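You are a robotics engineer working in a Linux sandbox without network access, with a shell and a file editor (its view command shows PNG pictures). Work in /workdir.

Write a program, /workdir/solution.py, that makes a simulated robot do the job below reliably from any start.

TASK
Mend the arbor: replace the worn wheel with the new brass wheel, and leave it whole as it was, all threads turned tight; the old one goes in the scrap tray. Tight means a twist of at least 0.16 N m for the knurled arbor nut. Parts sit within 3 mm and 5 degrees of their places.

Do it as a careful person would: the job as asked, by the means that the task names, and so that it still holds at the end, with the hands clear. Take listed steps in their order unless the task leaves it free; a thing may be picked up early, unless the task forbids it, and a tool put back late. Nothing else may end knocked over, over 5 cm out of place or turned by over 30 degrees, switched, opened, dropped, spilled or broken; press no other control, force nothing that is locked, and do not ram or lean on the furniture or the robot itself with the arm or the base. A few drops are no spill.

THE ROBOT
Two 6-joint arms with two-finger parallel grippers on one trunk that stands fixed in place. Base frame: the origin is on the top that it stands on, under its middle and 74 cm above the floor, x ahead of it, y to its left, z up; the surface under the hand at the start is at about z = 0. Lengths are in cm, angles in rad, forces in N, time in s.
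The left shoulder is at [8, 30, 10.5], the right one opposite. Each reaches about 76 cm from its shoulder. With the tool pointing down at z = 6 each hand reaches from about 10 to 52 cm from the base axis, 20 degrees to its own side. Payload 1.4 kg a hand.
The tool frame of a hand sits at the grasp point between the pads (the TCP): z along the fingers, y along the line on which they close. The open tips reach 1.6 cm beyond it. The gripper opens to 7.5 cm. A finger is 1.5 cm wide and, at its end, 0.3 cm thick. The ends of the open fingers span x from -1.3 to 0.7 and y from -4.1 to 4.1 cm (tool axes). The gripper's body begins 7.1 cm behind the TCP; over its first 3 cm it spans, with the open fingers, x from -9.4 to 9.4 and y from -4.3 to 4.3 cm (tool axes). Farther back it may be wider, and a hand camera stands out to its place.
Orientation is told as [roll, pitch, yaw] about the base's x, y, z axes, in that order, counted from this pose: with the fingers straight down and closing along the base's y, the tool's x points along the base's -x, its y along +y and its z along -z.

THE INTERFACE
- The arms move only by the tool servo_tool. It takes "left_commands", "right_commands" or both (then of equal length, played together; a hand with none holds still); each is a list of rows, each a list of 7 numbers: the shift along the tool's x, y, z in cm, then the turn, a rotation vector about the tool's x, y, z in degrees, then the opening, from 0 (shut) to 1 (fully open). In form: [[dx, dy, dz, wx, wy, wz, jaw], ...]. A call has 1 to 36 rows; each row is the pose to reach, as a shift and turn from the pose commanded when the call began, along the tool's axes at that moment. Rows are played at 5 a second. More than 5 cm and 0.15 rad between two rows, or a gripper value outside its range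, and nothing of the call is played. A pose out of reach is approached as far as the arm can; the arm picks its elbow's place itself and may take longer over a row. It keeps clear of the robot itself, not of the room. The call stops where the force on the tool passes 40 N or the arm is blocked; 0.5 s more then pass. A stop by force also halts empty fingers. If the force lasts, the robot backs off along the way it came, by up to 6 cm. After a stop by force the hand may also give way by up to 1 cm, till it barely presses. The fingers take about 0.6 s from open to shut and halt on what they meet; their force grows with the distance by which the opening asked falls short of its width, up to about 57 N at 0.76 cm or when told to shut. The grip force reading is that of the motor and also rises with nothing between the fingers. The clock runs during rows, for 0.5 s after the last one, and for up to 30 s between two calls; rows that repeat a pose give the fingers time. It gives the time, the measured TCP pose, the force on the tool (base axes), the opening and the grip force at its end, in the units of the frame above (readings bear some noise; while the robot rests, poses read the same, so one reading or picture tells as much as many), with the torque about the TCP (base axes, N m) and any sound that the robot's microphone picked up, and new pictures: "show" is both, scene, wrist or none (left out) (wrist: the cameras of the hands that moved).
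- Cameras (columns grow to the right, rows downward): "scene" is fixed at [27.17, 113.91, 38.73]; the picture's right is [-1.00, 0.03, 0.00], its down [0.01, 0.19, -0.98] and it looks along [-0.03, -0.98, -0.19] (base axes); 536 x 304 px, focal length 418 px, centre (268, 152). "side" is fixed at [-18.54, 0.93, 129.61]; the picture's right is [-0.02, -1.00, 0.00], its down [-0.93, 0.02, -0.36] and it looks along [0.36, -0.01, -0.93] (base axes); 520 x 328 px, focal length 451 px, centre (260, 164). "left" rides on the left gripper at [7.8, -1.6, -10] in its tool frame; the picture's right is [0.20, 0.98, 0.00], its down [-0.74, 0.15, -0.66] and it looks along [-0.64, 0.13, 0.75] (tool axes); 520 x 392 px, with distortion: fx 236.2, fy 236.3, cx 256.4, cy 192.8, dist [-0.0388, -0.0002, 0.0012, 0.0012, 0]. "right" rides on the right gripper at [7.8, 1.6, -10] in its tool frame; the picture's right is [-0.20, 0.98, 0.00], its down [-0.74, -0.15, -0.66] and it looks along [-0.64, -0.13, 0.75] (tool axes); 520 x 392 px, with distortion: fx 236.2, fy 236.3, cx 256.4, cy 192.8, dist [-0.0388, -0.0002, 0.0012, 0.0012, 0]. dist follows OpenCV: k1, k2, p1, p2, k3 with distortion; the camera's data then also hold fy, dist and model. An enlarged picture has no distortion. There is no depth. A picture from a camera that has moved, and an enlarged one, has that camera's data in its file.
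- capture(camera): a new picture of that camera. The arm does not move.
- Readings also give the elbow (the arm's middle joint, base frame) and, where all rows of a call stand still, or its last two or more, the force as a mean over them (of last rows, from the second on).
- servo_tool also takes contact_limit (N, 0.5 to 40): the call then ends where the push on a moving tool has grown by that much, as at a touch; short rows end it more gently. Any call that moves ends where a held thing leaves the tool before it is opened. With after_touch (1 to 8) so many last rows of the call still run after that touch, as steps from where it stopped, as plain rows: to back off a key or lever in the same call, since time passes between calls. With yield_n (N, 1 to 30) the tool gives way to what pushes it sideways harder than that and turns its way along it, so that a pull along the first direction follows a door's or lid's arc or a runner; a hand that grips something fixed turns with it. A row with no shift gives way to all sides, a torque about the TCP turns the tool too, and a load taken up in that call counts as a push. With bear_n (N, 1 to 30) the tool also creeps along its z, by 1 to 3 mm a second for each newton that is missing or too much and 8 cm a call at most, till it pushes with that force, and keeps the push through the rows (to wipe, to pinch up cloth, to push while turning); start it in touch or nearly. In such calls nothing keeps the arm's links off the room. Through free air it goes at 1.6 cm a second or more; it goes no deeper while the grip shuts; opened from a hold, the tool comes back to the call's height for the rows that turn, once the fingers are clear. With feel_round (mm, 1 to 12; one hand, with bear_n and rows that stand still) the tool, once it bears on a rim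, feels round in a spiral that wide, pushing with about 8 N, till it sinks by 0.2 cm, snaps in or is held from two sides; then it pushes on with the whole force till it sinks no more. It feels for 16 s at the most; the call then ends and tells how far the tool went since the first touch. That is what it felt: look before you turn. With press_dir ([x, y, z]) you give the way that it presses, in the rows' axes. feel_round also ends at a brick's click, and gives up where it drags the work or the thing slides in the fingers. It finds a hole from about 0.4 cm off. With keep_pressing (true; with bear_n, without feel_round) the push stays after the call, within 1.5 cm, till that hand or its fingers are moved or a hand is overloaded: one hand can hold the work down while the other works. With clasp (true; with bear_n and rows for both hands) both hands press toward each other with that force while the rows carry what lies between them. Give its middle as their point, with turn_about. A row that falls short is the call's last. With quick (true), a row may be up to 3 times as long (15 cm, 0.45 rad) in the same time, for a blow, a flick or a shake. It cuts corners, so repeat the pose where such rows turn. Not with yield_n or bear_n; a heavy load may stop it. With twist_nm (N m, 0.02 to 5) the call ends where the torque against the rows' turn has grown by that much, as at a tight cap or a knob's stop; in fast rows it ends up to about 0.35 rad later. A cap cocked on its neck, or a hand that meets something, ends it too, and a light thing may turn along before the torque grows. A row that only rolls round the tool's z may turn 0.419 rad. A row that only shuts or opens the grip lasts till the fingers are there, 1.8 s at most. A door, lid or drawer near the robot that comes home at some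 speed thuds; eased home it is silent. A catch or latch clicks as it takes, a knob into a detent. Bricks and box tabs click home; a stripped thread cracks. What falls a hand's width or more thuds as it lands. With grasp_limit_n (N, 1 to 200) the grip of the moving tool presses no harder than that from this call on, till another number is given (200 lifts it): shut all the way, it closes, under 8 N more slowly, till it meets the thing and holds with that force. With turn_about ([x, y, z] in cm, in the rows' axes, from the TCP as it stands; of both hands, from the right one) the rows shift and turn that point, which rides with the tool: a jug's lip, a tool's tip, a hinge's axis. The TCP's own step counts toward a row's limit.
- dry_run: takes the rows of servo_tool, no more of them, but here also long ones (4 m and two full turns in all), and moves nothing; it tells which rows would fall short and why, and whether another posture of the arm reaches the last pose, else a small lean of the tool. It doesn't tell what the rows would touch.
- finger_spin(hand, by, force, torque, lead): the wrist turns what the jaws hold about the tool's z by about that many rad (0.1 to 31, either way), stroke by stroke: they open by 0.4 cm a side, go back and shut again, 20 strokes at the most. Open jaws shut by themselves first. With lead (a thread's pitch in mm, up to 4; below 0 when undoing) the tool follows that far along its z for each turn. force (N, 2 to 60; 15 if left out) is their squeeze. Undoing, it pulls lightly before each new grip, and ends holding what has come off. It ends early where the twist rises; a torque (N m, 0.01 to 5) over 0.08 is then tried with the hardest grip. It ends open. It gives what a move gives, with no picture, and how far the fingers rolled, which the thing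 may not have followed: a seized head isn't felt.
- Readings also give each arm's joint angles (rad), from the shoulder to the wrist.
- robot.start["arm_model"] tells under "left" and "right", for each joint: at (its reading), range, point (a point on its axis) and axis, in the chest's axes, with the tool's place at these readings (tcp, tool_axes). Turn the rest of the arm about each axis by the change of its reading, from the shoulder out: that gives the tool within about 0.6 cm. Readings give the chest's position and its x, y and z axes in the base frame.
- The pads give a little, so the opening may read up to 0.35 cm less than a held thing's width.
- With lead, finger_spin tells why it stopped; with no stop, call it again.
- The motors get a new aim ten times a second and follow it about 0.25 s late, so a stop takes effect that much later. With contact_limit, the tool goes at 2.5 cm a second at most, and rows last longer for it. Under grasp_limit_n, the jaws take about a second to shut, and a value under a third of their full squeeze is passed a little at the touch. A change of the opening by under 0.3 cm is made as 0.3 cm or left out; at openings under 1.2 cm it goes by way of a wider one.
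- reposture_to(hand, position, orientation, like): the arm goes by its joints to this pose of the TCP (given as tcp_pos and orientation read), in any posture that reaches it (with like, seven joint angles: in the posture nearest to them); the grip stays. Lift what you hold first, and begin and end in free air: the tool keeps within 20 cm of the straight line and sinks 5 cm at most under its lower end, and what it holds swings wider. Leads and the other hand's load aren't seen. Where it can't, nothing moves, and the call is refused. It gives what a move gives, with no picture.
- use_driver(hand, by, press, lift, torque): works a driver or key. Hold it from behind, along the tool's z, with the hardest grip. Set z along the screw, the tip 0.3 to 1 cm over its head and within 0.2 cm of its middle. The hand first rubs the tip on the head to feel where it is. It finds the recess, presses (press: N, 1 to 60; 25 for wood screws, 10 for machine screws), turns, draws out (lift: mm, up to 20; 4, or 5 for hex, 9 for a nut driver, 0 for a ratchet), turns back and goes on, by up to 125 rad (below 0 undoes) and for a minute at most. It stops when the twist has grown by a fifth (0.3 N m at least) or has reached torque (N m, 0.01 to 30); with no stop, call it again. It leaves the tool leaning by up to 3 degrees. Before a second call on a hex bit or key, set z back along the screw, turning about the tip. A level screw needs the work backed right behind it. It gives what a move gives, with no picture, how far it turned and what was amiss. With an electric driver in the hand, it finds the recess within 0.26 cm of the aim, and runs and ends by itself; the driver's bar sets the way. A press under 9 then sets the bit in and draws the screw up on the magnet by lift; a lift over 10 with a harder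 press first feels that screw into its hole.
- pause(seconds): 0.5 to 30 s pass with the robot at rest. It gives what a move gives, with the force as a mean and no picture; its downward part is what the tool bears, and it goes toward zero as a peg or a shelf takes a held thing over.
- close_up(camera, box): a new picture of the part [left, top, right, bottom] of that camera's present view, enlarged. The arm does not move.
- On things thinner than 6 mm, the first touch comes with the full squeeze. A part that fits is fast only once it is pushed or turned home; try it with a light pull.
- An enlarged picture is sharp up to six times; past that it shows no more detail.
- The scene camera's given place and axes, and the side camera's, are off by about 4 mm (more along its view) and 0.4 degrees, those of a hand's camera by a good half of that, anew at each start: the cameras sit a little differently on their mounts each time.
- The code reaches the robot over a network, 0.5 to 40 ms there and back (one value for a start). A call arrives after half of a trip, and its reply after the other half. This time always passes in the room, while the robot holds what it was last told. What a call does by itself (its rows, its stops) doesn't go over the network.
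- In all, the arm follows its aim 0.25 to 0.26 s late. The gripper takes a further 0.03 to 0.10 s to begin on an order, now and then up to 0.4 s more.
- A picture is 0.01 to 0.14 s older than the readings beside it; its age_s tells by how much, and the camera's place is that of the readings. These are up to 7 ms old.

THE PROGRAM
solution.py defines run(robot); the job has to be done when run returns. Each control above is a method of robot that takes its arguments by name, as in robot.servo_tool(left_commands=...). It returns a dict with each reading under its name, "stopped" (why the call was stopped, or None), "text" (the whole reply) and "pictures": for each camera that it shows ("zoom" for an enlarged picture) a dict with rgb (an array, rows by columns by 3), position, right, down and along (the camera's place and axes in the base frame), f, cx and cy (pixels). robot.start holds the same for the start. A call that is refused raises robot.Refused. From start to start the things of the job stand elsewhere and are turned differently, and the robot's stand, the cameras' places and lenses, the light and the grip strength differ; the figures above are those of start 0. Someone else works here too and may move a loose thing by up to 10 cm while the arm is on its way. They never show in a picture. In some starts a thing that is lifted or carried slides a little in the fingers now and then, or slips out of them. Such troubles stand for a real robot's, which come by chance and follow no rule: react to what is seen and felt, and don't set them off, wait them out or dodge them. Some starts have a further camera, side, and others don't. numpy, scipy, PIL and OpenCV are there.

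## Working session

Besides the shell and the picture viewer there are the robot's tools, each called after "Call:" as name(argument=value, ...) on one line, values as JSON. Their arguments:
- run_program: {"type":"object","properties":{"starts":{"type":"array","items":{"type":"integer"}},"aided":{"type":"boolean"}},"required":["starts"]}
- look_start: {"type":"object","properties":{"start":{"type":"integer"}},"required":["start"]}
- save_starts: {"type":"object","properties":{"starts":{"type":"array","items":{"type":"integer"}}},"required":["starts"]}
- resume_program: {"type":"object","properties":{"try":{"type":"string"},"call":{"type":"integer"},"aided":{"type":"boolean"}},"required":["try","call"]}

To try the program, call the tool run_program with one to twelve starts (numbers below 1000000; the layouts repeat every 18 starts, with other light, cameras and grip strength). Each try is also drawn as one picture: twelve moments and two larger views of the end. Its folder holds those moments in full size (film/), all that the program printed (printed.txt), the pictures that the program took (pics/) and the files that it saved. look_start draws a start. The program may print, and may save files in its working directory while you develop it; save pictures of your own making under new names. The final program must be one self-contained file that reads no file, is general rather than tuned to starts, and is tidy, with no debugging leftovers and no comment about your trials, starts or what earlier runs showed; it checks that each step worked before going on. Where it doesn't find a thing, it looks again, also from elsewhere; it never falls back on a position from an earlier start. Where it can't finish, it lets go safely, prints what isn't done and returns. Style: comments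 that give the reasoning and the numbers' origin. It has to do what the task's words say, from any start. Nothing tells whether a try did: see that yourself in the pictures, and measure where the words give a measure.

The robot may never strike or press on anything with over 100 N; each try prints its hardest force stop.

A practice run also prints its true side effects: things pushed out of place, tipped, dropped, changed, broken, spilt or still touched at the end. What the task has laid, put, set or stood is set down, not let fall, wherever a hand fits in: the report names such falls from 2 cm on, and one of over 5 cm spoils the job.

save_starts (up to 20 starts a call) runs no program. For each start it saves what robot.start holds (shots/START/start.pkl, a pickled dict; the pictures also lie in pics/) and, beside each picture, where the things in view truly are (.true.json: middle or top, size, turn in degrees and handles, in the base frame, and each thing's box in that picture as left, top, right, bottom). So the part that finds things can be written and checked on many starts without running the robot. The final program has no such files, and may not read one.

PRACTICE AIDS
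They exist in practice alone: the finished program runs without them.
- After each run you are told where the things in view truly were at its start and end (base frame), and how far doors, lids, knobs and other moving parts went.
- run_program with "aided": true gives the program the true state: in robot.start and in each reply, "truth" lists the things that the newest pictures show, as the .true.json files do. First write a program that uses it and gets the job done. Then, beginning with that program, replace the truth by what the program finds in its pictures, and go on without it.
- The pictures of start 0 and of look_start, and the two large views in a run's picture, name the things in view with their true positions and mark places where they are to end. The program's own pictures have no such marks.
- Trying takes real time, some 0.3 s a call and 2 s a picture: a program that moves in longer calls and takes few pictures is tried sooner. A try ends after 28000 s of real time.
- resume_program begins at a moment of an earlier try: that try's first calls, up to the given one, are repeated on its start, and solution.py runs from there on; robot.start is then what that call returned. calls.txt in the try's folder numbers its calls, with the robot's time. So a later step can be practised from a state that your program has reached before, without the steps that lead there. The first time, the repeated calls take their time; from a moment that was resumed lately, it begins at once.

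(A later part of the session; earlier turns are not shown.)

```bash
cd /workdir && cat lib2.py vis1.py fit1.py m.sh mont.py; ls runs
```

```text
def grav(K,q):
    p,R,P,A_=K.chain(q);cm=[((P[1]+P[2])/2,1.2,1),((P[2]+P[3])/2,.9,2),((P[3]+P[4])/2,.45,3),((P[4]+P[5])/2,.35,4),(p-R[:,2]*9,.6,5)]
    return np.array([sum(np.cross(c-P[j],[0,0,-9.8*m])@A_[j] for c,m,k in cm if k>=j) for j in range(6)])/100
Z=np.array([0,0,1.])
class B(A):
    off=np.array([-0.0, -0.0037, 0.0007, -0.0243, 0.0298, 0.0141]);sag=np.array([-0.0, 0.0007, 0.0048, 0.0037, 0.0061, 0.0008]);shift=np.array([.47,.5,-.65])
    def tq(s,p,R):
        q=s.K.ik(np.array(p,float)+s.shift,R,s.q);return q-s.off-s.sag*grav(s.K,q)
    def true(s):
        p,R=s.K.fk(s.q+s.off+s.sag*grav(s.K,s.q));return p-s.shift,R
    def tgo(s,p,R,**kw):
        q=s.tq(p,R);assert s.K.ok(q,.01),q
        return s.goq(q,**kw)
    def tline(s,p,R,settle=0,**kw):
        q=s.tq(p,R);assert s.K.ok(q,.01),q
        r=s.line(*s.K.fk(q),**kw)
        if settle:s.settle(q,n=settle)
        return r
    def truth(s,name,r=None):
        return [(t['centre'],t['yaw'],t['tilt']) for t in (r or s.r).get('truth',[]) if t['name']==name]
    def spin(s,**kw):
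        r=s.rb.finger_spin(hand='left',**kw);s.take(r);s.rec('spin',r);s.say('spin',r);print('  q',s.q,'true',s.true()[0],s.truth('knurled arbor nut'));return r
def cone(p,spin,pitch):
    a=np.arctan2(p[1]-30,p[0]-6)
    return rot([0,0,a+np.radians(spin)])@rot([0,-np.radians(pitch),0])@DOWN
def at(P,spin,pitch,depth=1.0):
    R=cone(P,spin,pitch);return P-R[:,2]*depth,R
def sweep(a,P,s0,s1,pitch,dz=0,deg=7,**kw):
    n=int(np.ceil(abs(s1-s0)/deg))
    qs=[a.tq(*at(P+Z*dz*i/n,s0+(s1-s0)*i/n,pitch)) for i in range(n+1)]
    assert all(a.K.ok(q,.005) for q in qs),np.max(qs,0)
    return a.track(qs,**kw)
def run(robot):
    a=B(robot)
    try: main(a)
    finally: a.save()
def dither(a,q,n=10):
    s=np.array([1,1,-1,1,1,1])
    return a.play([q+s*BAND*(1.9-1.1*i/n)*(-1)**i for i in range(n) for _ in range(2)]+[q])
def tr(a,name):
    T=a.truth(name);p=a.true()[0]
    if not T:return None
    t=min(T,key=lambda t:np.linalg.norm(t[0]-p));return (*t[0],t[2])
from scipy.ndimage import map_coordinates, gaussian_filter1d
from scipy.optimize import least_squares
def chroma(rgb):
    L=np.log(cv2.GaussianBlur(rgb.astype(np.float32),(0,0),.7)+12)
    return L[...,0]-L[...,1],L[...,2]-L[...,1],L.mean(2)
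class View:
    def __init__(s,z,C=None,p=None):
        s.rgb=z['rgb'];s.f=z['f'];s.c=np.array([z['cx'],z['cy']])-.5
        s.C=np.array([z['right'],z['down'],z['along']]).T if C is None else C;s.p=z['position'] if p is None else p
        s.rg,s.bg,s.lum=chroma(s.rgb)
    def px(s,X):
        c=(np.asarray(X,float)-s.p)@s.C;return s.c+s.f*c[...,:2]/c[...,2:]
    def ray(s,uv):
        uv=np.asarray(uv,float);return np.concatenate([(uv-s.c)/s.f,np.ones(uv.shape[:-1]+(1,))],-1)@s.C.T
    def at(s,uv,z):
        d=s.ray(uv);return s.p+d*((z-s.p[2])/d[...,2:])
def lathe(prof,n=72):
    a=np.arange(n)*2*np.pi/n
    return np.array([[r*np.cos(t),r*np.sin(t),z] for r,z in prof for t in a])
def hull_samples(uv,pts,gap=4):
    h=cv2.convexHull(uv.astype(np.float32),returnPoints=False).ravel();h=np.r_[h,h[0]]
    d=np.diff(uv[h],axis=0);ln=np.linalg.norm(d,axis=1);s=np.r_[0,np.cumsum(ln)]
    t=np.arange(0,s[-1],max(gap,s[-1]/150));k=np.searchsorted(s,t,'right')-1;w=((t-s[k])/ln[k])[:,None]
    n=np.c_[d[k,1],-d[k,0]]/ln[k,None]
    n*=np.sign(((uv[h[k]]-uv.mean(0))*n).sum(1))[:,None]
    return pts[h[k]]*(1-w)+pts[h[k+1]]*w,n
def edges(score,uv,n,reach,level):
    t=np.arange(-reach-3,reach+3.1,.5);P=uv[:,None]+n[:,None]*t[None,:,None]
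    pr=map_coordinates(score,[P[...,1],P[...,0]],order=1,cval=np.nan)
    g=-gaussian_filter1d(pr,2,axis=1,order=1);g[:,:6]=0;g[:,-6:]=0
    good=(np.roll(pr,6,1)>level)&(np.roll(pr,-6,1)<level)
    g=np.nan_to_num(g);k=np.clip(np.argmax(g*good,1),1,len(t)-2);i=np.arange(len(k))
    a,b,c=g[i,k-1],g[i,k],g[i,k+1];ok=good[i,k]&(b>=a)&(b>=c)&(a>0)&(c>0)
    off=t[k]+.25*(a-c)/np.minimum(a-2*b+c,-1e-9)
    return off,ok
from ba1 import *
exec(open('vis1.py').read())
for run,N in [('runs/004_start16',[26.5,5]),('runs/004_start5',[31.5,5]),('runs/004_start10',[31.5,10])]:
    K,V=load(run);V=[l for l in V if '-10 0 0' not in l['tag']];(Cs,ps),xx=pickle.load(open(run+'/ba.pkl','rb'))
    W=[View(l['z'],C,p) for l,C,p in zip(V,Cs,ps)][1:15]
    disc=lathe([(.96,-1),(1,-.8),(1,.8),(.96,1)]);plate=np.array([[a,b,c] for a in(-1,1) for b in (-1,1) for c in (-1,1)],float)
    x=np.array([*N,11.35,2.8,.65,*N,.3,4,5.5,.3,0])
    def place(x,k,P): return x[:3]+P*[x[3],x[3],x[4]] if k==0 else x[5:8]+(P*x[8:11])@rot([0,0,x[11]]).T
    for reach in (10,6,3,2):
        O=[]
        for w in W:
            for k,(P,sc,lv) in enumerate([(disc,w.bg,.3),(plate,-w.rg,.02)]):
                Q,n=hull_samples(w.px(place(x,k,P)),P);uv=w.px(place(x,k,Q));off,ok=edges(sc,uv,n,reach,lv)
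                O.append((w,k,Q[ok],n[ok],(uv+n*off[:,None])[ok]))
        f=lambda x:np.concatenate([((w.px(place(x,k,Q))-m)*n).sum(1) for w,k,Q,n,m in O])
        x=least_squares(f,x,loss='cauchy',f_scale=reach/4).x
    print(x,np.median(abs(f(x))),'off',xx[:6].round(4).tolist(),'sag',xx[12:18].round(4).tolist())
    w=W[1];cv2.imwrite(f'/tmp/c{run[-2:]}.png',np.hstack([w.rgb[...,::-1]]+[cv2.applyColorMap(np.clip(128+m*160,0,255).astype(np.uint8),cv2.COLORMAP_TURBO) for m in (w.rg,w.bg)])[:230])
#!/bin/bash
# m.sh cols scale [run] [grep pattern]
R=${3:-$(ls -d runs/* | tail -1)}
python3 mont.py view/m.png $1 $(ls $R/pics/*.png | grep -v /000_ | grep -E "${4:-.}")
python3 -c "
import cv2
i=cv2.imread('view/m.png');cv2.imwrite('view/m.png',cv2.resize(i,None,fx=$2,fy=$2,interpolation=cv2.INTER_AREA))"
import sys,cv2,numpy as np,os
# mont.py out cols files...
out=sys.argv[1];cols=int(sys.argv[2]);fs=sys.argv[3:]
ims=[cv2.imread(f) for f in fs]
H=max(i.shape[0] for i in ims);W=max(i.shape[1] for i in ims)
o=[]
for f,i in zip(fs,ims):
    c=np.zeros((H,W,3),np.uint8);c[:i.shape[0],:i.shape[1]]=i
    cv2.putText(c,os.path.basename(f)[:-4],(3,14),0,0.5,(0,255,255),1);o.append(c)
while len(o)%cols:o.append(o[0]*0)
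cv2.imwrite(out,np.vstack([np.hstack(o[i:i+cols]) for i in range(0,len(o),cols)]))
002_start0
003_start16
004_start10
004_start16
004_start5
005_start16
006_start16
007_start16
008_start16
009_start16
010_start16
011_start16
```

```bash
cd /workdir && cat ba1.py exp5.py exp6.py; cat start0/pics/000_left.json; ls shots shots/0 shots/0/pics
```

```text
import sys,pickle
from lib1 import *
from scipy.optimize import least_squares
from scipy.sparse import lil_matrix
def load(run):
    L=pickle.load(open(run+'/log.pkl','rb'));K=Kin(L[0]['r'])
    V=[l for l in L if l['tag'].endswith(':left')]
    for l in V:
        z=l['z']=l['r']['pictures']['zoom'];l['C']=np.array([z['right'],z['down'],z['along']]).T
    return K,V
def tracks(V):
    G=np.array([cv2.cvtColor(l['z']['rgb'],cv2.COLOR_RGB2GRAY) for l in V]).astype(float)
    rgb=np.array([l['z']['rgb'] for l in V]).astype(float)
    mask=(np.percentile(G,85,axis=0)>95)&(np.percentile(rgb[...,0]-rgb[...,2],80,axis=0)>14)
    mask=cv2.erode(mask.astype(np.uint8),np.ones((9,9)))
    sift=cv2.SIFT_create(contrastThreshold=.012,enable_precise_upscale=True)
    for l,g in zip(V,G):
        k,d=sift.detectAndCompute(g.astype(np.uint8),mask);z=l['z']
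        l['uv']=np.array([x.pt for x in k])+.5;l['d']=d
        l['ray']=np.c_[(l['uv']-[z['cx'],z['cy']])/z['f'],np.ones(len(k))]
    par={}
    def find(a):
        while par.setdefault(a,a)!=a:a=par[a]
        return a
    bf=cv2.BFMatcher()
    for i in range(len(V)):
        for j in range(i):
            m=[a for a,b in bf.knnMatch(V[i]['d'],V[j]['d'],k=2) if a.distance<.7*b.distance]
            if len(m)<12:continue
            A_=V[i]['ray'][[x.queryIdx for x in m],:2];B=V[j]['ray'][[x.trainIdx for x in m],:2]
            E,ok=cv2.findEssentialMat(A_,B,np.eye(3),cv2.RANSAC,.999,.7/220)
            if ok is None or ok.sum()<12:continue
            for x,o in zip(m,ok.ravel()):
                if o: par[find((i,x.queryIdx))]=find((j,x.trainIdx))
    T={}
    for a in list(par):T.setdefault(find(a),[]).append(a)
    T=[t for t in T.values() if len(t)>=4 and len({i for i,_ in t})==len(t) and np.ptp([V[i]['z']['position'] for i,_ in t],axis=0).max()>4]
    ci=np.array([i for t in T for i,_ in t]);pi=np.array([k for k,t in enumerate(T) for _ in t]);ray=np.array([V[i]['ray'][f] for t in T for i,f in t])
    return ci,pi,ray
def tri(Cs,ps,ci,pi,ray,w=None):
    d=np.einsum('nij,nj->ni',Cs[ci],ray);d/=np.linalg.norm(d,axis=1)[:,None]
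    M=np.eye(3)-d[:,:,None]*d[:,None,:]
    n=pi.max()+1;A_=np.zeros((n,3,3));b=np.zeros((n,3));np.add.at(A_,pi,M);np.add.at(b,pi,np.einsum('nij,nj->ni',M,ps[ci]))
    X=np.linalg.solve(A_+1e-9*np.eye(3),b[...,None])[...,0]
    c=np.einsum('nji,nj->ni',Cs[ci],X[pi]-ps[ci])
    return X,(c[:,:2]/c[:,2:]-ray[:,:2])*220
def grav(K,q):
    p,R,P,A_=K.chain(q);cm=[((P[1]+P[2])/2,1.2,1),((P[2]+P[3])/2,.9,2),((P[3]+P[4])/2,.45,3),((P[4]+P[5])/2,.35,4),(p-R[:,2]*9,.6,5)]
    return np.array([sum(np.cross(c-P[j],[0,0,-9.8*m])@A_[j] for c,m,k in cm if k>=j) for j in range(6)])/100
if __name__=='__main__':
  for run in sys.argv[1:]:
    K,V=load(run);V=[l for l in V if '-10 0 0' not in l['tag']];ci,pi,ray=tracks(V);print(run,len(ci),pi.max()+1,np.bincount(ci))
    Mc=Rot.from_matrix([l['R'].T@l['C'] for l in V]).mean().as_matrix();tc=np.mean([l['R'].T@(l['z']['position']-l['p']) for l in V],0)
    G=np.array([grav(K,l['q']) for l in V]);n=len(V)
    def poses(x):
        Cs=[];ps=[]
        for i,l in enumerate(V):
            p,R=K.fk(l['q']+x[:6]+G[i]*x[12:18]+(x[18+6*i:24+6*i] if len(x)>18 else 0));Cs.append(R@rot(x[6:9])@Mc);ps.append(p+R@(tc+x[9:12]))
        return np.array(Cs),np.array(ps)
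    sig=np.r_[[.01,.05,.05,.05,.05,.05],[.004]*3,[.25]*3,[.01]*6]
    x=np.zeros(18)
    for stage,th in enumerate((4,2.5,1.2,1)):
        if stage==2: x=np.r_[x,np.zeros(6*n)];sig=np.r_[sig,[.005]*(6*n)]
        f=lambda x:np.r_[tri(*poses(x),ci,pi,ray)[1].ravel()/.3,x/sig]
        x=least_squares(f,x,loss='soft_l1',f_scale=2,x_scale=sig,max_nfev=15).x
        X,e=tri(*poses(x),ci,pi,ray);e=np.linalg.norm(e,axis=1)
        if stage%2: print('med',np.median(e).round(3),'off',np.degrees(x[:6]),'camrot',np.degrees(x[6:9]),'campos',x[9:12],'sag mrad/Nm',x[12:18]*1e3)
        bad=np.unique(pi[e>th]);k=~np.isin(pi,bad);ci,ray=ci[k],ray[k];pi=np.unique(pi[k],return_inverse=True)[1]
    for i,l in enumerate(V):
        p,R=K.fk(l['q']+x[:6]+G[i]*x[12:18]+x[18+6*i:24+6*i])
        print(l['tag'][:-5].ljust(32),(x[18+6*i:24+6*i]*1e3).round().astype(int),p-l['p'],np.degrees(rotvec(R@l['R'].T)).round(1))
    pickle.dump((poses(x),x),open(run+'/ba.pkl','wb'))
def main(a):
    N=np.array([26.5,5,0]);a.jaw=0;T=10
    a.tline(*at(N+17*Z,60,14));dither(a,a.aim.copy());print('bias',(a.aim-a.q)*1e3);a.aim=a.q.copy()
    def put(S,h,name):
        S=np.array([*S,0.])
        a.tgo(*at(S+17*Z,0,T+3));a.tline(*at(S+(h+1)*Z,0,T),step=2);a.zoom('left',260,160,3)
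        a.tline(*at(S+(h-.4)*Z,0,T),step=.2,relax=False);print('put',a.true()[0]-at(S+h*Z,0,T)[0],a.F,tr(a,name))
        a.play([a.q]);a.play([a.aim],jaw=1);a.tline(*at(S+(h+3)*Z,0,T));a.zoom('left',260,140,3)
        a.tline(*at(S+17*Z,0,T+3),step=2);a.zoom('left',260,160,1)
    put([25.9,20.7],1.1,'knurled arbor nut')
    for name,zb,S in [('arbor flange',12.0,[10.6,8.5]),('stripping disc',10.7,[33.2,17.3]),('arbor spacer',9.5,[13.5,2]),('worn wheel',8.3,[19,23])]:
        a.tgo(*at(N+17*Z,0,T+3),jaw=1);a.zoom('left',260,120,3);h=.75
        a.tline(*at(N+(zb+h)*Z,0,T),settle=2)
        a.play([a.aim],jaw=0,grasp_limit_n=45)
        a.tline(*at(N+(14.9+h)*Z,0,T),step=.4);print(name,a.w,tr(a,name),a.true()[0]-at(N+(14.9+h)*Z,0,T)[0])
        a.zoom('left',260,150,2.5)
        u=ori(N)[:,0];v=ori(N)[:,1]
        if name!='worn wheel':
          for dx,dy in [(0,0),(.2,0),(-.2,0),(0,.2),(0,-.2)]:
            P=N+u*dx+v*dy
            a.tline(*at(P+(14.7+h)*Z,0,T),settle=2);t0=tr(a,name)
            a.tline(*at(P+(13.6+h)*Z,0,T),step=.15,relax=False);t1=tr(a,name)
            print(' ',dx,dy,np.array(t0)-[*N,0],np.array(t1)-[*N,0],a.F[2],(a.true()[0]-at(P+(13.6+h)*Z,0,T)[0])[2].round(2))
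            a.tline(*at(P+(14.8+h)*Z,0,T))
        a.tline(*at(N+17*Z,0,T+3));a.fixed('scene',N+14*Z,6)
        put(S,h,name)
    a.tgo(*at(N+17*Z,0,T+3),jaw=1);a.zoom('left',260,120,3);a.fixed('scene',N+13*Z,10)
    for j in (0,.5,1): a.play([a.aim],jaw=j);a.zoom('left',260,160,3)

    rs=np.random.RandomState(0)
    for i in range(12):
        P=N+19*Z+rs.randn(3)*(.5 if i%2 else .15);q=a.tq(*at(P,0,18));a.line(*a.K.fk(q));print(((q-a.q)*1e3).round(),a.settle(q,5))
def main(a):
    N=np.array([26.5,5,0]);nm='knurled arbor nut'
    a.go([36,29,22],ori([36,29],16))
    a.tgo(N+19*Z,ori(N,18),jaw=.6)
    rs=np.random.RandomState(0)
    for i in range(8):
        P=N+18*Z+rs.randn(3)*(.5 if i%2 else .15);q=a.tq(*at(P,0,18));a.line(*a.K.fk(q));print(((q-a.q)*1e3).round(),a.settle(q,5))
    P=N+14.0*Z
    a.tgo(*at(N+17*Z,60,14))
    for F,seq in [(15,range(55,25,-5)),(25,range(55,15,-5)),(35,range(55,5,-5)),(200,range(55,-50,-5))]:
        a.tline(*at(P,60,3),settle=2)
        a.play([a.q],jaw=0,grasp_limit_n=F);s0=60;print('\nF',F,a.r['left_gripper_force'],a.w)
        for s in seq:
            r=sweep(a,P,s0,s,3);s0=s
            print(round((a.aim-a.q)[5]*1e3),a.T[2],int(a.truth(nm)[0][1]),[l for l in r['text'].split('\n') if 'sound' in l or 'crack' in l or 'hear' in l] or '',end='| ')
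        a.play([a.q]);a.play([a.q],jaw=.6)
    print(a.truth(nm))
{"position": [31.99, 27.9, 21.72], "right": [-0.2059, 0.9785, -0.0115], "down": [0.7395, 0.1634, 0.653], "along": [0.6408, 0.1259, -0.7573], "f": 236.2, "cx": 256.4, "cy": 192.8, "fy": 236.3, "dist": [-0.0388, -0.0002, 0.0012, 0.0012, 0], "model": "radial", "age_s": 0.035}shots:
0
1
10
11
12
13
14
15
16
17
3
4
5
6
7
8
9

shots/0:
pics
start.pkl

shots/0/pics:
000_left.json
000_left.png
000_left.true.json
000_right.json
000_right.png
000_right.true.json
000_scene.json
000_scene.png
000_scene.true.json
000_side.json
000_side.png
000_side.true.json
```

View /workdir/start0/pics/000_side.png

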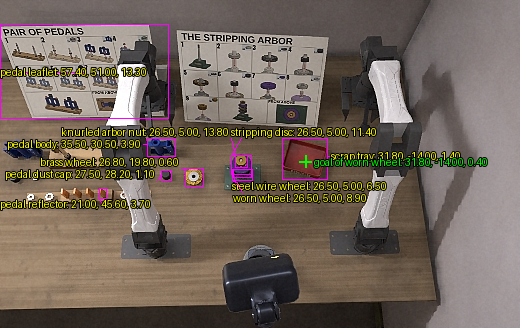

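```bash
cd /workdir && ./m.sh 5 0.6 runs/004_start5 zoom; ls runs/004_start5/pics | head -40
```

```text
000_left.json
000_left.png
000_right.json
000_right.png
000_scene.json
000_scene.png
000_side.json
000_side.png
004_zoom.json
004_zoom.png
006_zoom.json
006_zoom.png
008_zoom.json
008_zoom.png
011_zoom.json
011_zoom.png
013_zoom.json
013_zoom.png
015_zoom.json
015_zoom.png
018_zoom.json
018_zoom.png
020_zoom.json
020_zoom.png
022_zoom.json
022_zoom.png
024_zoom.json
024_zoom.png
026_zoom.json
026_zoom.png
029_zoom.json
029_zoom.png
031_zoom.json
031_zoom.png
033_zoom.json
033_zoom.png
035_zoom.json
035_zoom.png
038_zoom.json
038_zoom.png
```

View /workdir/view/m.png

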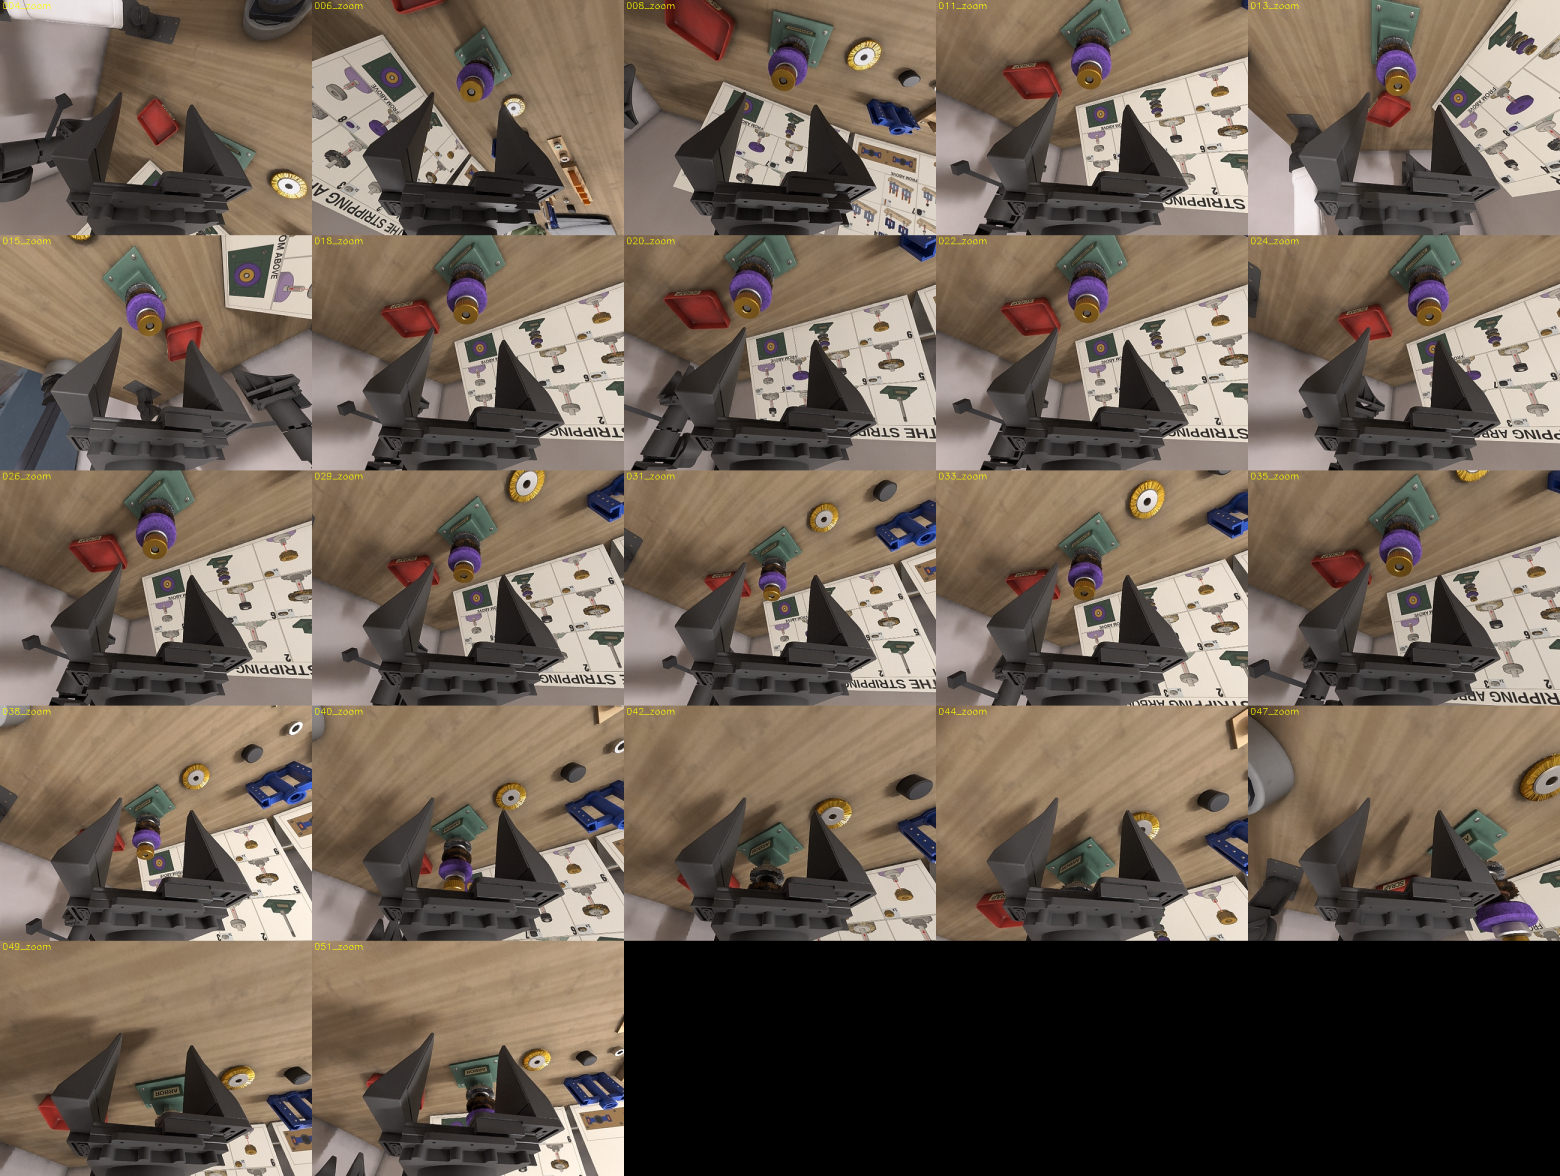

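```bash
cd /workdir && cat exp2.py; cat tools_sum.py tools_list.py; python3 tools_sum.py 2>&1 | head -40; cat shots/0/pics/000_side.true.json | head -c 1500
```

```text
def run(robot):
    a=A(robot)
    N=[t for t in robot.start['truth'] if t['name']=='knurled arbor nut'][0]['centre']
    N=np.array([N[0],N[1],0.])
    a.go([36,29,24],ori([36,29],20))
    def view(p,tilt,spin=0,side=0):
        p=np.array(p,float)
        if a.go(p,ori(p,tilt,spin,side),hold=1) is not None: a.zoom('left',260,196,1,tag=f'{p} {tilt} {spin} {side}')
    view([26,20,28],28,-90,35)
    view([26,10,28],28,-90,35)
    view([20,10,28],28,-60,35)
    view([16,18,26],25,0,0)
    view([22,2,28],28,70,-35)
    view([22,-6,26],32,80,-35)
    u=N-[6,30,0];u/=np.linalg.norm(u);v=np.cross([0,0,1],u);Z=np.array([0,0,1.])
    for sp in (90,45,0,-45,-90): view(N+20*Z,16,sp)
    view(N+20*Z,16)
    view(N+20*Z+4*v,16);view(N+20*Z,16);view(N+20*Z-4*v,16);view(N+20*Z,16)
    view(N+20*Z-5*u,12);view(N+20*Z-10*u,10)
    view(N+17.5*Z-4*u,8);view(N+17.5*Z,10)
    view(N+17.5*Z-12*u,4)
    view(N+12*Z-12*u,0);view(N+6*Z-12*u,0);view(N+6*Z-12*u,-10)
    p=N+6*Z-10*u-10*v
    view(p,0,0);view(p,0,45);view(p+6*Z,0,45)
    for i,d in enumerate([[1,0,0],[0,.3,0],[-.2,0,.1],[0,0,-3],[.1,.1,0],[2,-1,3]]):
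        t=a.p+d;R=a.R;q=a.K.ik(t,R,a.q)
        a.line(t,R);print('line',a.p-t,((q-a.q)*1e3).round(1),end=' ');t0=a.r['time_s']
        a.settle(q);print('settled',a.p-t,((q-a.q)*1e3).round(1),round(a.r['time_s']-t0,1))
    p0,R0=a.K.fk(a.aim)
    for q4 in (1.51,1.52,1.525,1.53,1.535,1.54,1.55):
        q=a.aim.copy();q[3]=q4;p,R=a.K.fk(q)
        r=robot.dry_run(left_commands=[[*map(float,R0.T@(p-p0)),*map(float,np.degrees(rotvec(R0.T@R))),1]]);print(q4,r['text'][-100:])
    a.save()
import json,glob,sys,pickle,os
for s in sorted(int(x) for x in os.listdir('shots')):
    if len(sys.argv)>1 and str(s) not in sys.argv[1:]: continue
    T={}
    for f in glob.glob(f'shots/{s}/pics/*.true.json'):
        for t in json.load(open(f))['things']:
            T[t['name']]=t
    d=pickle.load(open(f'shots/{s}/start.pkl','rb'))
    g=lambda n:(T[n]['centre'],T[n]['yaw']) if n in T else None
    known={'steel wire wheel','arbor spacer','brass wheel','stripping disc','arbor flange','knurled arbor nut','worn wheel','scrap','pedal body','pedal dust cap','knurled axle nut','scrap tray','small green bearing','large red bearing','pedal reflector','pedal leaflet','arbor leaflet','pedal parts board'}
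    print(s,list(d['pictures']).count('side'),'worn',g('worn wheel'),'brass',g('brass wheel'),'tray',g('scrap tray'),'leaf',g('arbor leaflet'),'ped',g('pedal body'),[ (n,T[n].get('centre'),T[n]['size']) for n in T if n not in known])
import json,glob,sys,pickle,os
for s in sorted(int(x) for x in os.listdir('shots')):
    if len(sys.argv)>1 and str(s) not in sys.argv[1:]: continue
    T={}
    for f in glob.glob(f'shots/{s}/pics/*.true.json'):
        for t in json.load(open(f))['things']:
            T[(t['name'],tuple(t.get('centre',t.get('top'))))]=t
    d=pickle.load(open(f'shots/{s}/start.pkl','rb'))
    print('== start',s,'L',d['left_tcp_pos'],'R',d['right_tcp_pos'],'chest',d['chest position'])
    for c in d['pictures']:
        if c in('scene','side'):
            p=d['pictures'][c];print('  cam',c,p['position'],p['along'],p['f'],p['rgb'].shape)
    for k,t in sorted(T.items(),key=lambda x:(x[0][1][0],x[0][1][1],x[0][1][2])):
        print('   ',t['name'],k[1],t['size'],t.get('yaw'),t.get('foot_top_z'))
0 1 worn ([26.5, 5.0, 8.9], -90.0) brass ([26.8, 19.8, 0.6], 10.0) tray ([31.8, -14.0, 1.4], -107.0) leaf None ped ([35.5, 30.5, 3.9], -90.0) []
1 1 worn ([26.5, 5.0, 8.9], -90.0) brass ([26.5, 19.4, 0.6], -34.0) tray ([24.9, -9.5, 1.4], -86.0) leaf None ped ([35.5, 30.5, 3.9], -90.0) []
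3 1 worn ([31.5, 5.0, 8.9], -90.0) brass ([10.9, 1.5, 0.6], 103.0) tray ([35.1, -16.5, 1.4], -67.0) leaf None ped ([40.5, 30.5, 3.9], -90.0) []
4 1 worn ([31.5, 10.0, 8.9], -90.0) brass ([24.6, 17.9, 0.6], -31.0) tray ([20.7, -6.7, 1.4], -59.0) leaf ([51.8, 2.6, 13.3], -107.0) ped ([40.5, 35.5, 3.9], -90.0) []
5 1 worn ([31.5, 5.0, 8.9], -90.0) brass ([30.8, 18.0, 0.6], -129.0) tray ([32.4, -15.1, 1.4], -116.0) leaf None ped ([40.5, 30.5, 3.9], -90.0) []
6 1 worn ([31.5, 5.0, 8.9], -90.0) brass ([21.3, 13.3, 0.6], 124.0) tray ([33.5, -16.2, 1.4], -90.0) leaf None ped ([40.5, 30.5, 3.9], -90.0) []
7 1 worn ([31.5, 10.0, 8.9], -90.0) brass ([22.9, 29.0, 0.6], -26.0) tray ([21.9, -6.5, 1.4], -89.0) leaf ([51.0, -2.9, 13.3], -77.0) ped ([40.5, 35.5, 3.9], -90.0) []
8 1 worn ([31.5, 5.0, 8.9], -90.0) brass ([14.6, 3.8, 0.6], 102.0) tray ([22.7, -11.5, 1.4], -57.0) leaf None ped ([40.5, 30.5, 3.9], -90.0) []
9 1 worn ([26.5, 5.0, 8.9], -90.0) brass ([16.2, 14.4, 0.6], 110.0) tray None leaf None ped ([35.5, 30.5, 3.9], -90.0) []
10 1 worn ([31.5, 10.0, 8.9], -90.0) brass ([39.4, 19.4, 0.6], 93.0) tray ([31.2, -6.3, 1.4], -118.0) leaf ([58.8, 7.3, 13.3], -101.0) ped ([40.5, 35.5, 3.9], -90.0) []
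11 1 worn ([31.5, 10.0, 8.9], -90.0) brass ([40.0, 1.1, 0.6], -4.0) tray ([21.1, -7.2, 1.4], -66.0) leaf None ped ([40.5, 35.5, 3.9], -90.0) []
12 1 worn ([26.5, 5.0, 8.9], -90.0) brass ([20.8, 17.1, 0.6], -137.0) tray ([26.3, -9.9, 1.4], -71.0) leaf ([46.1, 0.6, 13.3], -89.0) ped ([35.5, 30.5, 3.9], -90.0) []
13 1 worn ([26.5, 5.0, 8.9], -90.0) brass ([17.4, 13.6, 0.6], 24.0) tray None leaf None ped ([35.5, 30.5, 3.9], -90.0) []
14 1 worn ([26.5, 5.0, 8.9], -90.0) brass ([31.8, 17.3, 0.6], -120.0) tray ([30.2, -9.6, 1.4], -107.0) leaf ([51.3, -6.8, 13.3], -89.0) ped ([35.5, 30.5, 3.9], -90.0) []
15 1 worn ([31.5, 10.0, 8.9], -90.0) brass ([22.8, 22.5, 0.6], -6.0) tray ([32.0, -5.2, 1.4], -106.0) leaf ([56.1, 5.9, 13.3], -76.0) ped ([40.5, 35.5, 3.9], -90.0) []
16 1 worn ([26.5, 5.0, 8.9], -90.0) brass ([35.5, 8.4, 0.6], -8.0) tray None leaf ([51.5, 3.0, 13.3], -89.0) ped ([35.5, 30.5, 3.9], -90.0) []
17 1 worn ([31.5, 10.0, 8.9], -90.0) brass ([37.1, 1.1, 0.6], -127.0) tray ([22.3, -9.8, 1.4], -90.0) leaf ([59.0, -4.4, 13.3], -81.0) ped ([40.5, 35.5, 3.9], -90.0) []
{"time_s": 0.0, "things": [{"name": "steel wire wheel", "centre": [26.5, 5.0, 6.5], "size": [5.6, 5.6, 1.2], "yaw": -90.0, "tilt": 0, "foot_top_z": [5.9, 7.1], "box": [232, 169, 252, 180]}, {"name": "arbor spacer", "centre": [26.5, 5.0, 7.7], "size": [2.4, 2.4, 1.2], "yaw": -90.0, "tilt": 0, "foot_top_z": [7.1, 8.3]}, {"name": "brass wheel", "centre": [26.8, 19.8, 0.6], "size": [5.6, 5.6, 1.2], "yaw": 10.0, "tilt": 0, "foot_top_z": [0.0, 1.2], "box": [185, 168, 203, 186]}, {"name": "stripping disc", "centre": [26.5, 5.0, 11.4], "size": [5.6, 5.6, 1.3], "yaw": -90.0, "tilt": 0, "foot_top_z": [10.7, 12.0], "box": [231, 155, 251, 174]}, {"name": "arbor flange", "centre": [26.5, 5.0, 12.5], "size": [3.2, 3.2, 0.9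], "yaw": -90.0, "tilt": 0, "foot_top_z": [12.0, 12.9]}, {"name": "knurled arbor nut", "centre": [26.5, 5.0, 13.8], "size": [3.2, 3.2, 1.7], "yaw": -90.0, "tilt": 0, "foot_top_z": [13.0, 14.7], "box": [235, 155, 247, 167]}, {"name": "worn wheel", "centre": [26.5, 5.0, 8.9], "size": [5.6, 5.6, 1.2], "yaw": -90.0, "tilt": 0, "foot_top_z": [8.3, 9.5], "box": [233, 169, 251, 177]}, {"name": "scrap", "top": [31.8, -14.0, 0.4], "size": [11.4, 9.4], "yaw": -107.0}, {"name": "pedal body", "centre": [35.5, 30.5, 3.9], "size": [8.7, 3.0, 7.8], "yaw": -90.0, "tilt": 0, "foot_top_z": [0.0, 7.8], "box": [147, 138, 175, 156]}, {"name": "pedal dust cap", "centre": [27.5, 28.2, 1.1], "size": [2.7, 2.7, 2.1], "yaw": -90.0, "tilt": 0, "foot_top_z": [0.0, 2.1], "box": [161, 170, 171, 180]},
```

```bash
cd /workdir && ./m.sh 5 0.6 runs/010_start16 zoom; cat runs/010_start16/printed.txt | head -70
```

```text
bias [ -0.64   7.58  -9.41   8.16 -10.45  -4.33]
put [-0.06 -0.04 -0.16] [-1.1 -0.7  5.2] (26.6, 20.6, 0.9, 0)
arbor flange 3.04 (26.6, 5.0, 15.4, 1) [ 0.16 -0.04  0.11]
  0 0 [ 0.   0.  15.1  1. ] [ 0.   0.  14.1  1. ] 2.2 0.08
  0.2 0 [-0.1  0.2 15.1  1. ] [ 0.   0.1 14.   1. ] 2.6 0.03
  -0.2 0 [ 0.1 -0.1 15.2  1. ] [ 0.1  0.  14.2  1. ] 1.9 0.18
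  0 0.2 [ 0.2  0.2 15.1  1. ] [ 0.2  0.2 14.8  1. ] 7.4 0.8
  0 -0.2 [-0.1  0.1 15.1  1. ] [ 0.   0.  14.1  1. ] 1.6 0.08
put [0.06 0.16 0.27] [-0.7  0.8 11.5] (10.9, 8.8, 0.5, 1)
stripping disc 5.41 (26.5, 5.0, 15.8, 0) [-0.03 -0.1   0.23]
  0 0 [ 0.1  0.1 15.3  0. ] [ 0.1  0.  14.6  0. ] 2.2 0.39
  0.2 0 [-0.1  0.2 15.4  0. ] [ 0.   0.1 14.6  1. ] 2.4 0.31
  -0.2 0 [ 0.2  0.  15.4  0. ] [ 0.1  0.  14.6  0. ] 2.9 0.35
  0 0.2 [ 0.1  0.1 15.4  0. ] [ 0.1  0.1 14.9  1. ] 4.4 0.64
  0 -0.2 [ 0.   0.  15.4  0. ] [ 0.  -0.1 14.3  0. ] 3.3 0.04
put [ 0.1  -0.08 -0.  ] [-0.8 -1.1  3.4] (33.8, 17.2, 0.7, 0)
arbor spacer 2.24 (26.5, 5.1, 15.4, 0) [ 0.12 -0.05  0.07]
  0 0 [ 0.   0.2 15.   0. ] [ 0.   0.1 14.1  0. ] 2.1 0.11
  0.2 0 [-0.1  0.3 15.2  0. ] [-0.1  0.3 15.   1. ] 7.0 0.98
  -0.2 0 [ 0.1  0.  15.1  0. ] [ 0.1  0.  14.1  0. ] 2.1 0.17
  0 0.2 [ 0.1  0.3 15.1  0. ] [ 0.1  0.2 15.   1. ] 6.2 0.96
  0 -0.2 [-0.1  0.1 15.2  0. ] [-0.1  0.  14.   1. ] 2.5 0.09
put [-0.05  0.08  0.45] [-0.2  0.8 10.4] (13.6, 2.3, 0.6, 1)
worn wheel 5.48 (26.5, 5.1, 15.7, 0) [ 0.   -0.07  0.05]
 p [19.1  23.09  9.48] lag [ -13   92  255 -303   -9  -14] F [-0.9 -0.7  1.3] T [0.04 0.04 0.02] w 5.48 time_s: 528.2 | left_gripper_force: 45.7 | left hand out of reach, approached as far as the arm can: row 6 (row 6: the arm would meet the robot's body; short by 1.2 cm and 0.0 rad)
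Traceback (most recent call last):
  File "solution.py", line 136, in run
    try: main(a)
         ~~~~^^^
  File "solution.py", line 170, in main
    put(S,h,name)
    ~~~^^^^^^^^^^
  File "solution.py", line 151, in put
    a.tline(*at(S+(h-.4)*Z,0,T),step=.2,relax=False);print('put',a.true()[0]-at(S+h*Z,0,T)[0],a.F,tr(a,name))
    ~~~~~~~^^^^^^^^^^^^^^^^^^^^^^^^^^^^^^^^^^^^^^^^^
  File "solution.py", line 117, in tline
    r=s.line(*s.K.fk(q),**kw)
  File "solution.py", line 87, in line
    return s.track(qs,relax,**kw)
           ~~~~~~~^^^^^^^^^^^^^^^
  File "solution.py", line 91, in track
    return s.play(list(c)+[c[-1]],**kw)
           ~~~~~~^^^^^^^^^^^^^^^^^^^^^^
  File "solution.py", line 56, in play
    r=s.rb.servo_tool(left_commands=rows,show=show if k+36>=len(qs) else 'none',**kw)
Refused: row 1 steps farther than a row can; nothing moved
```

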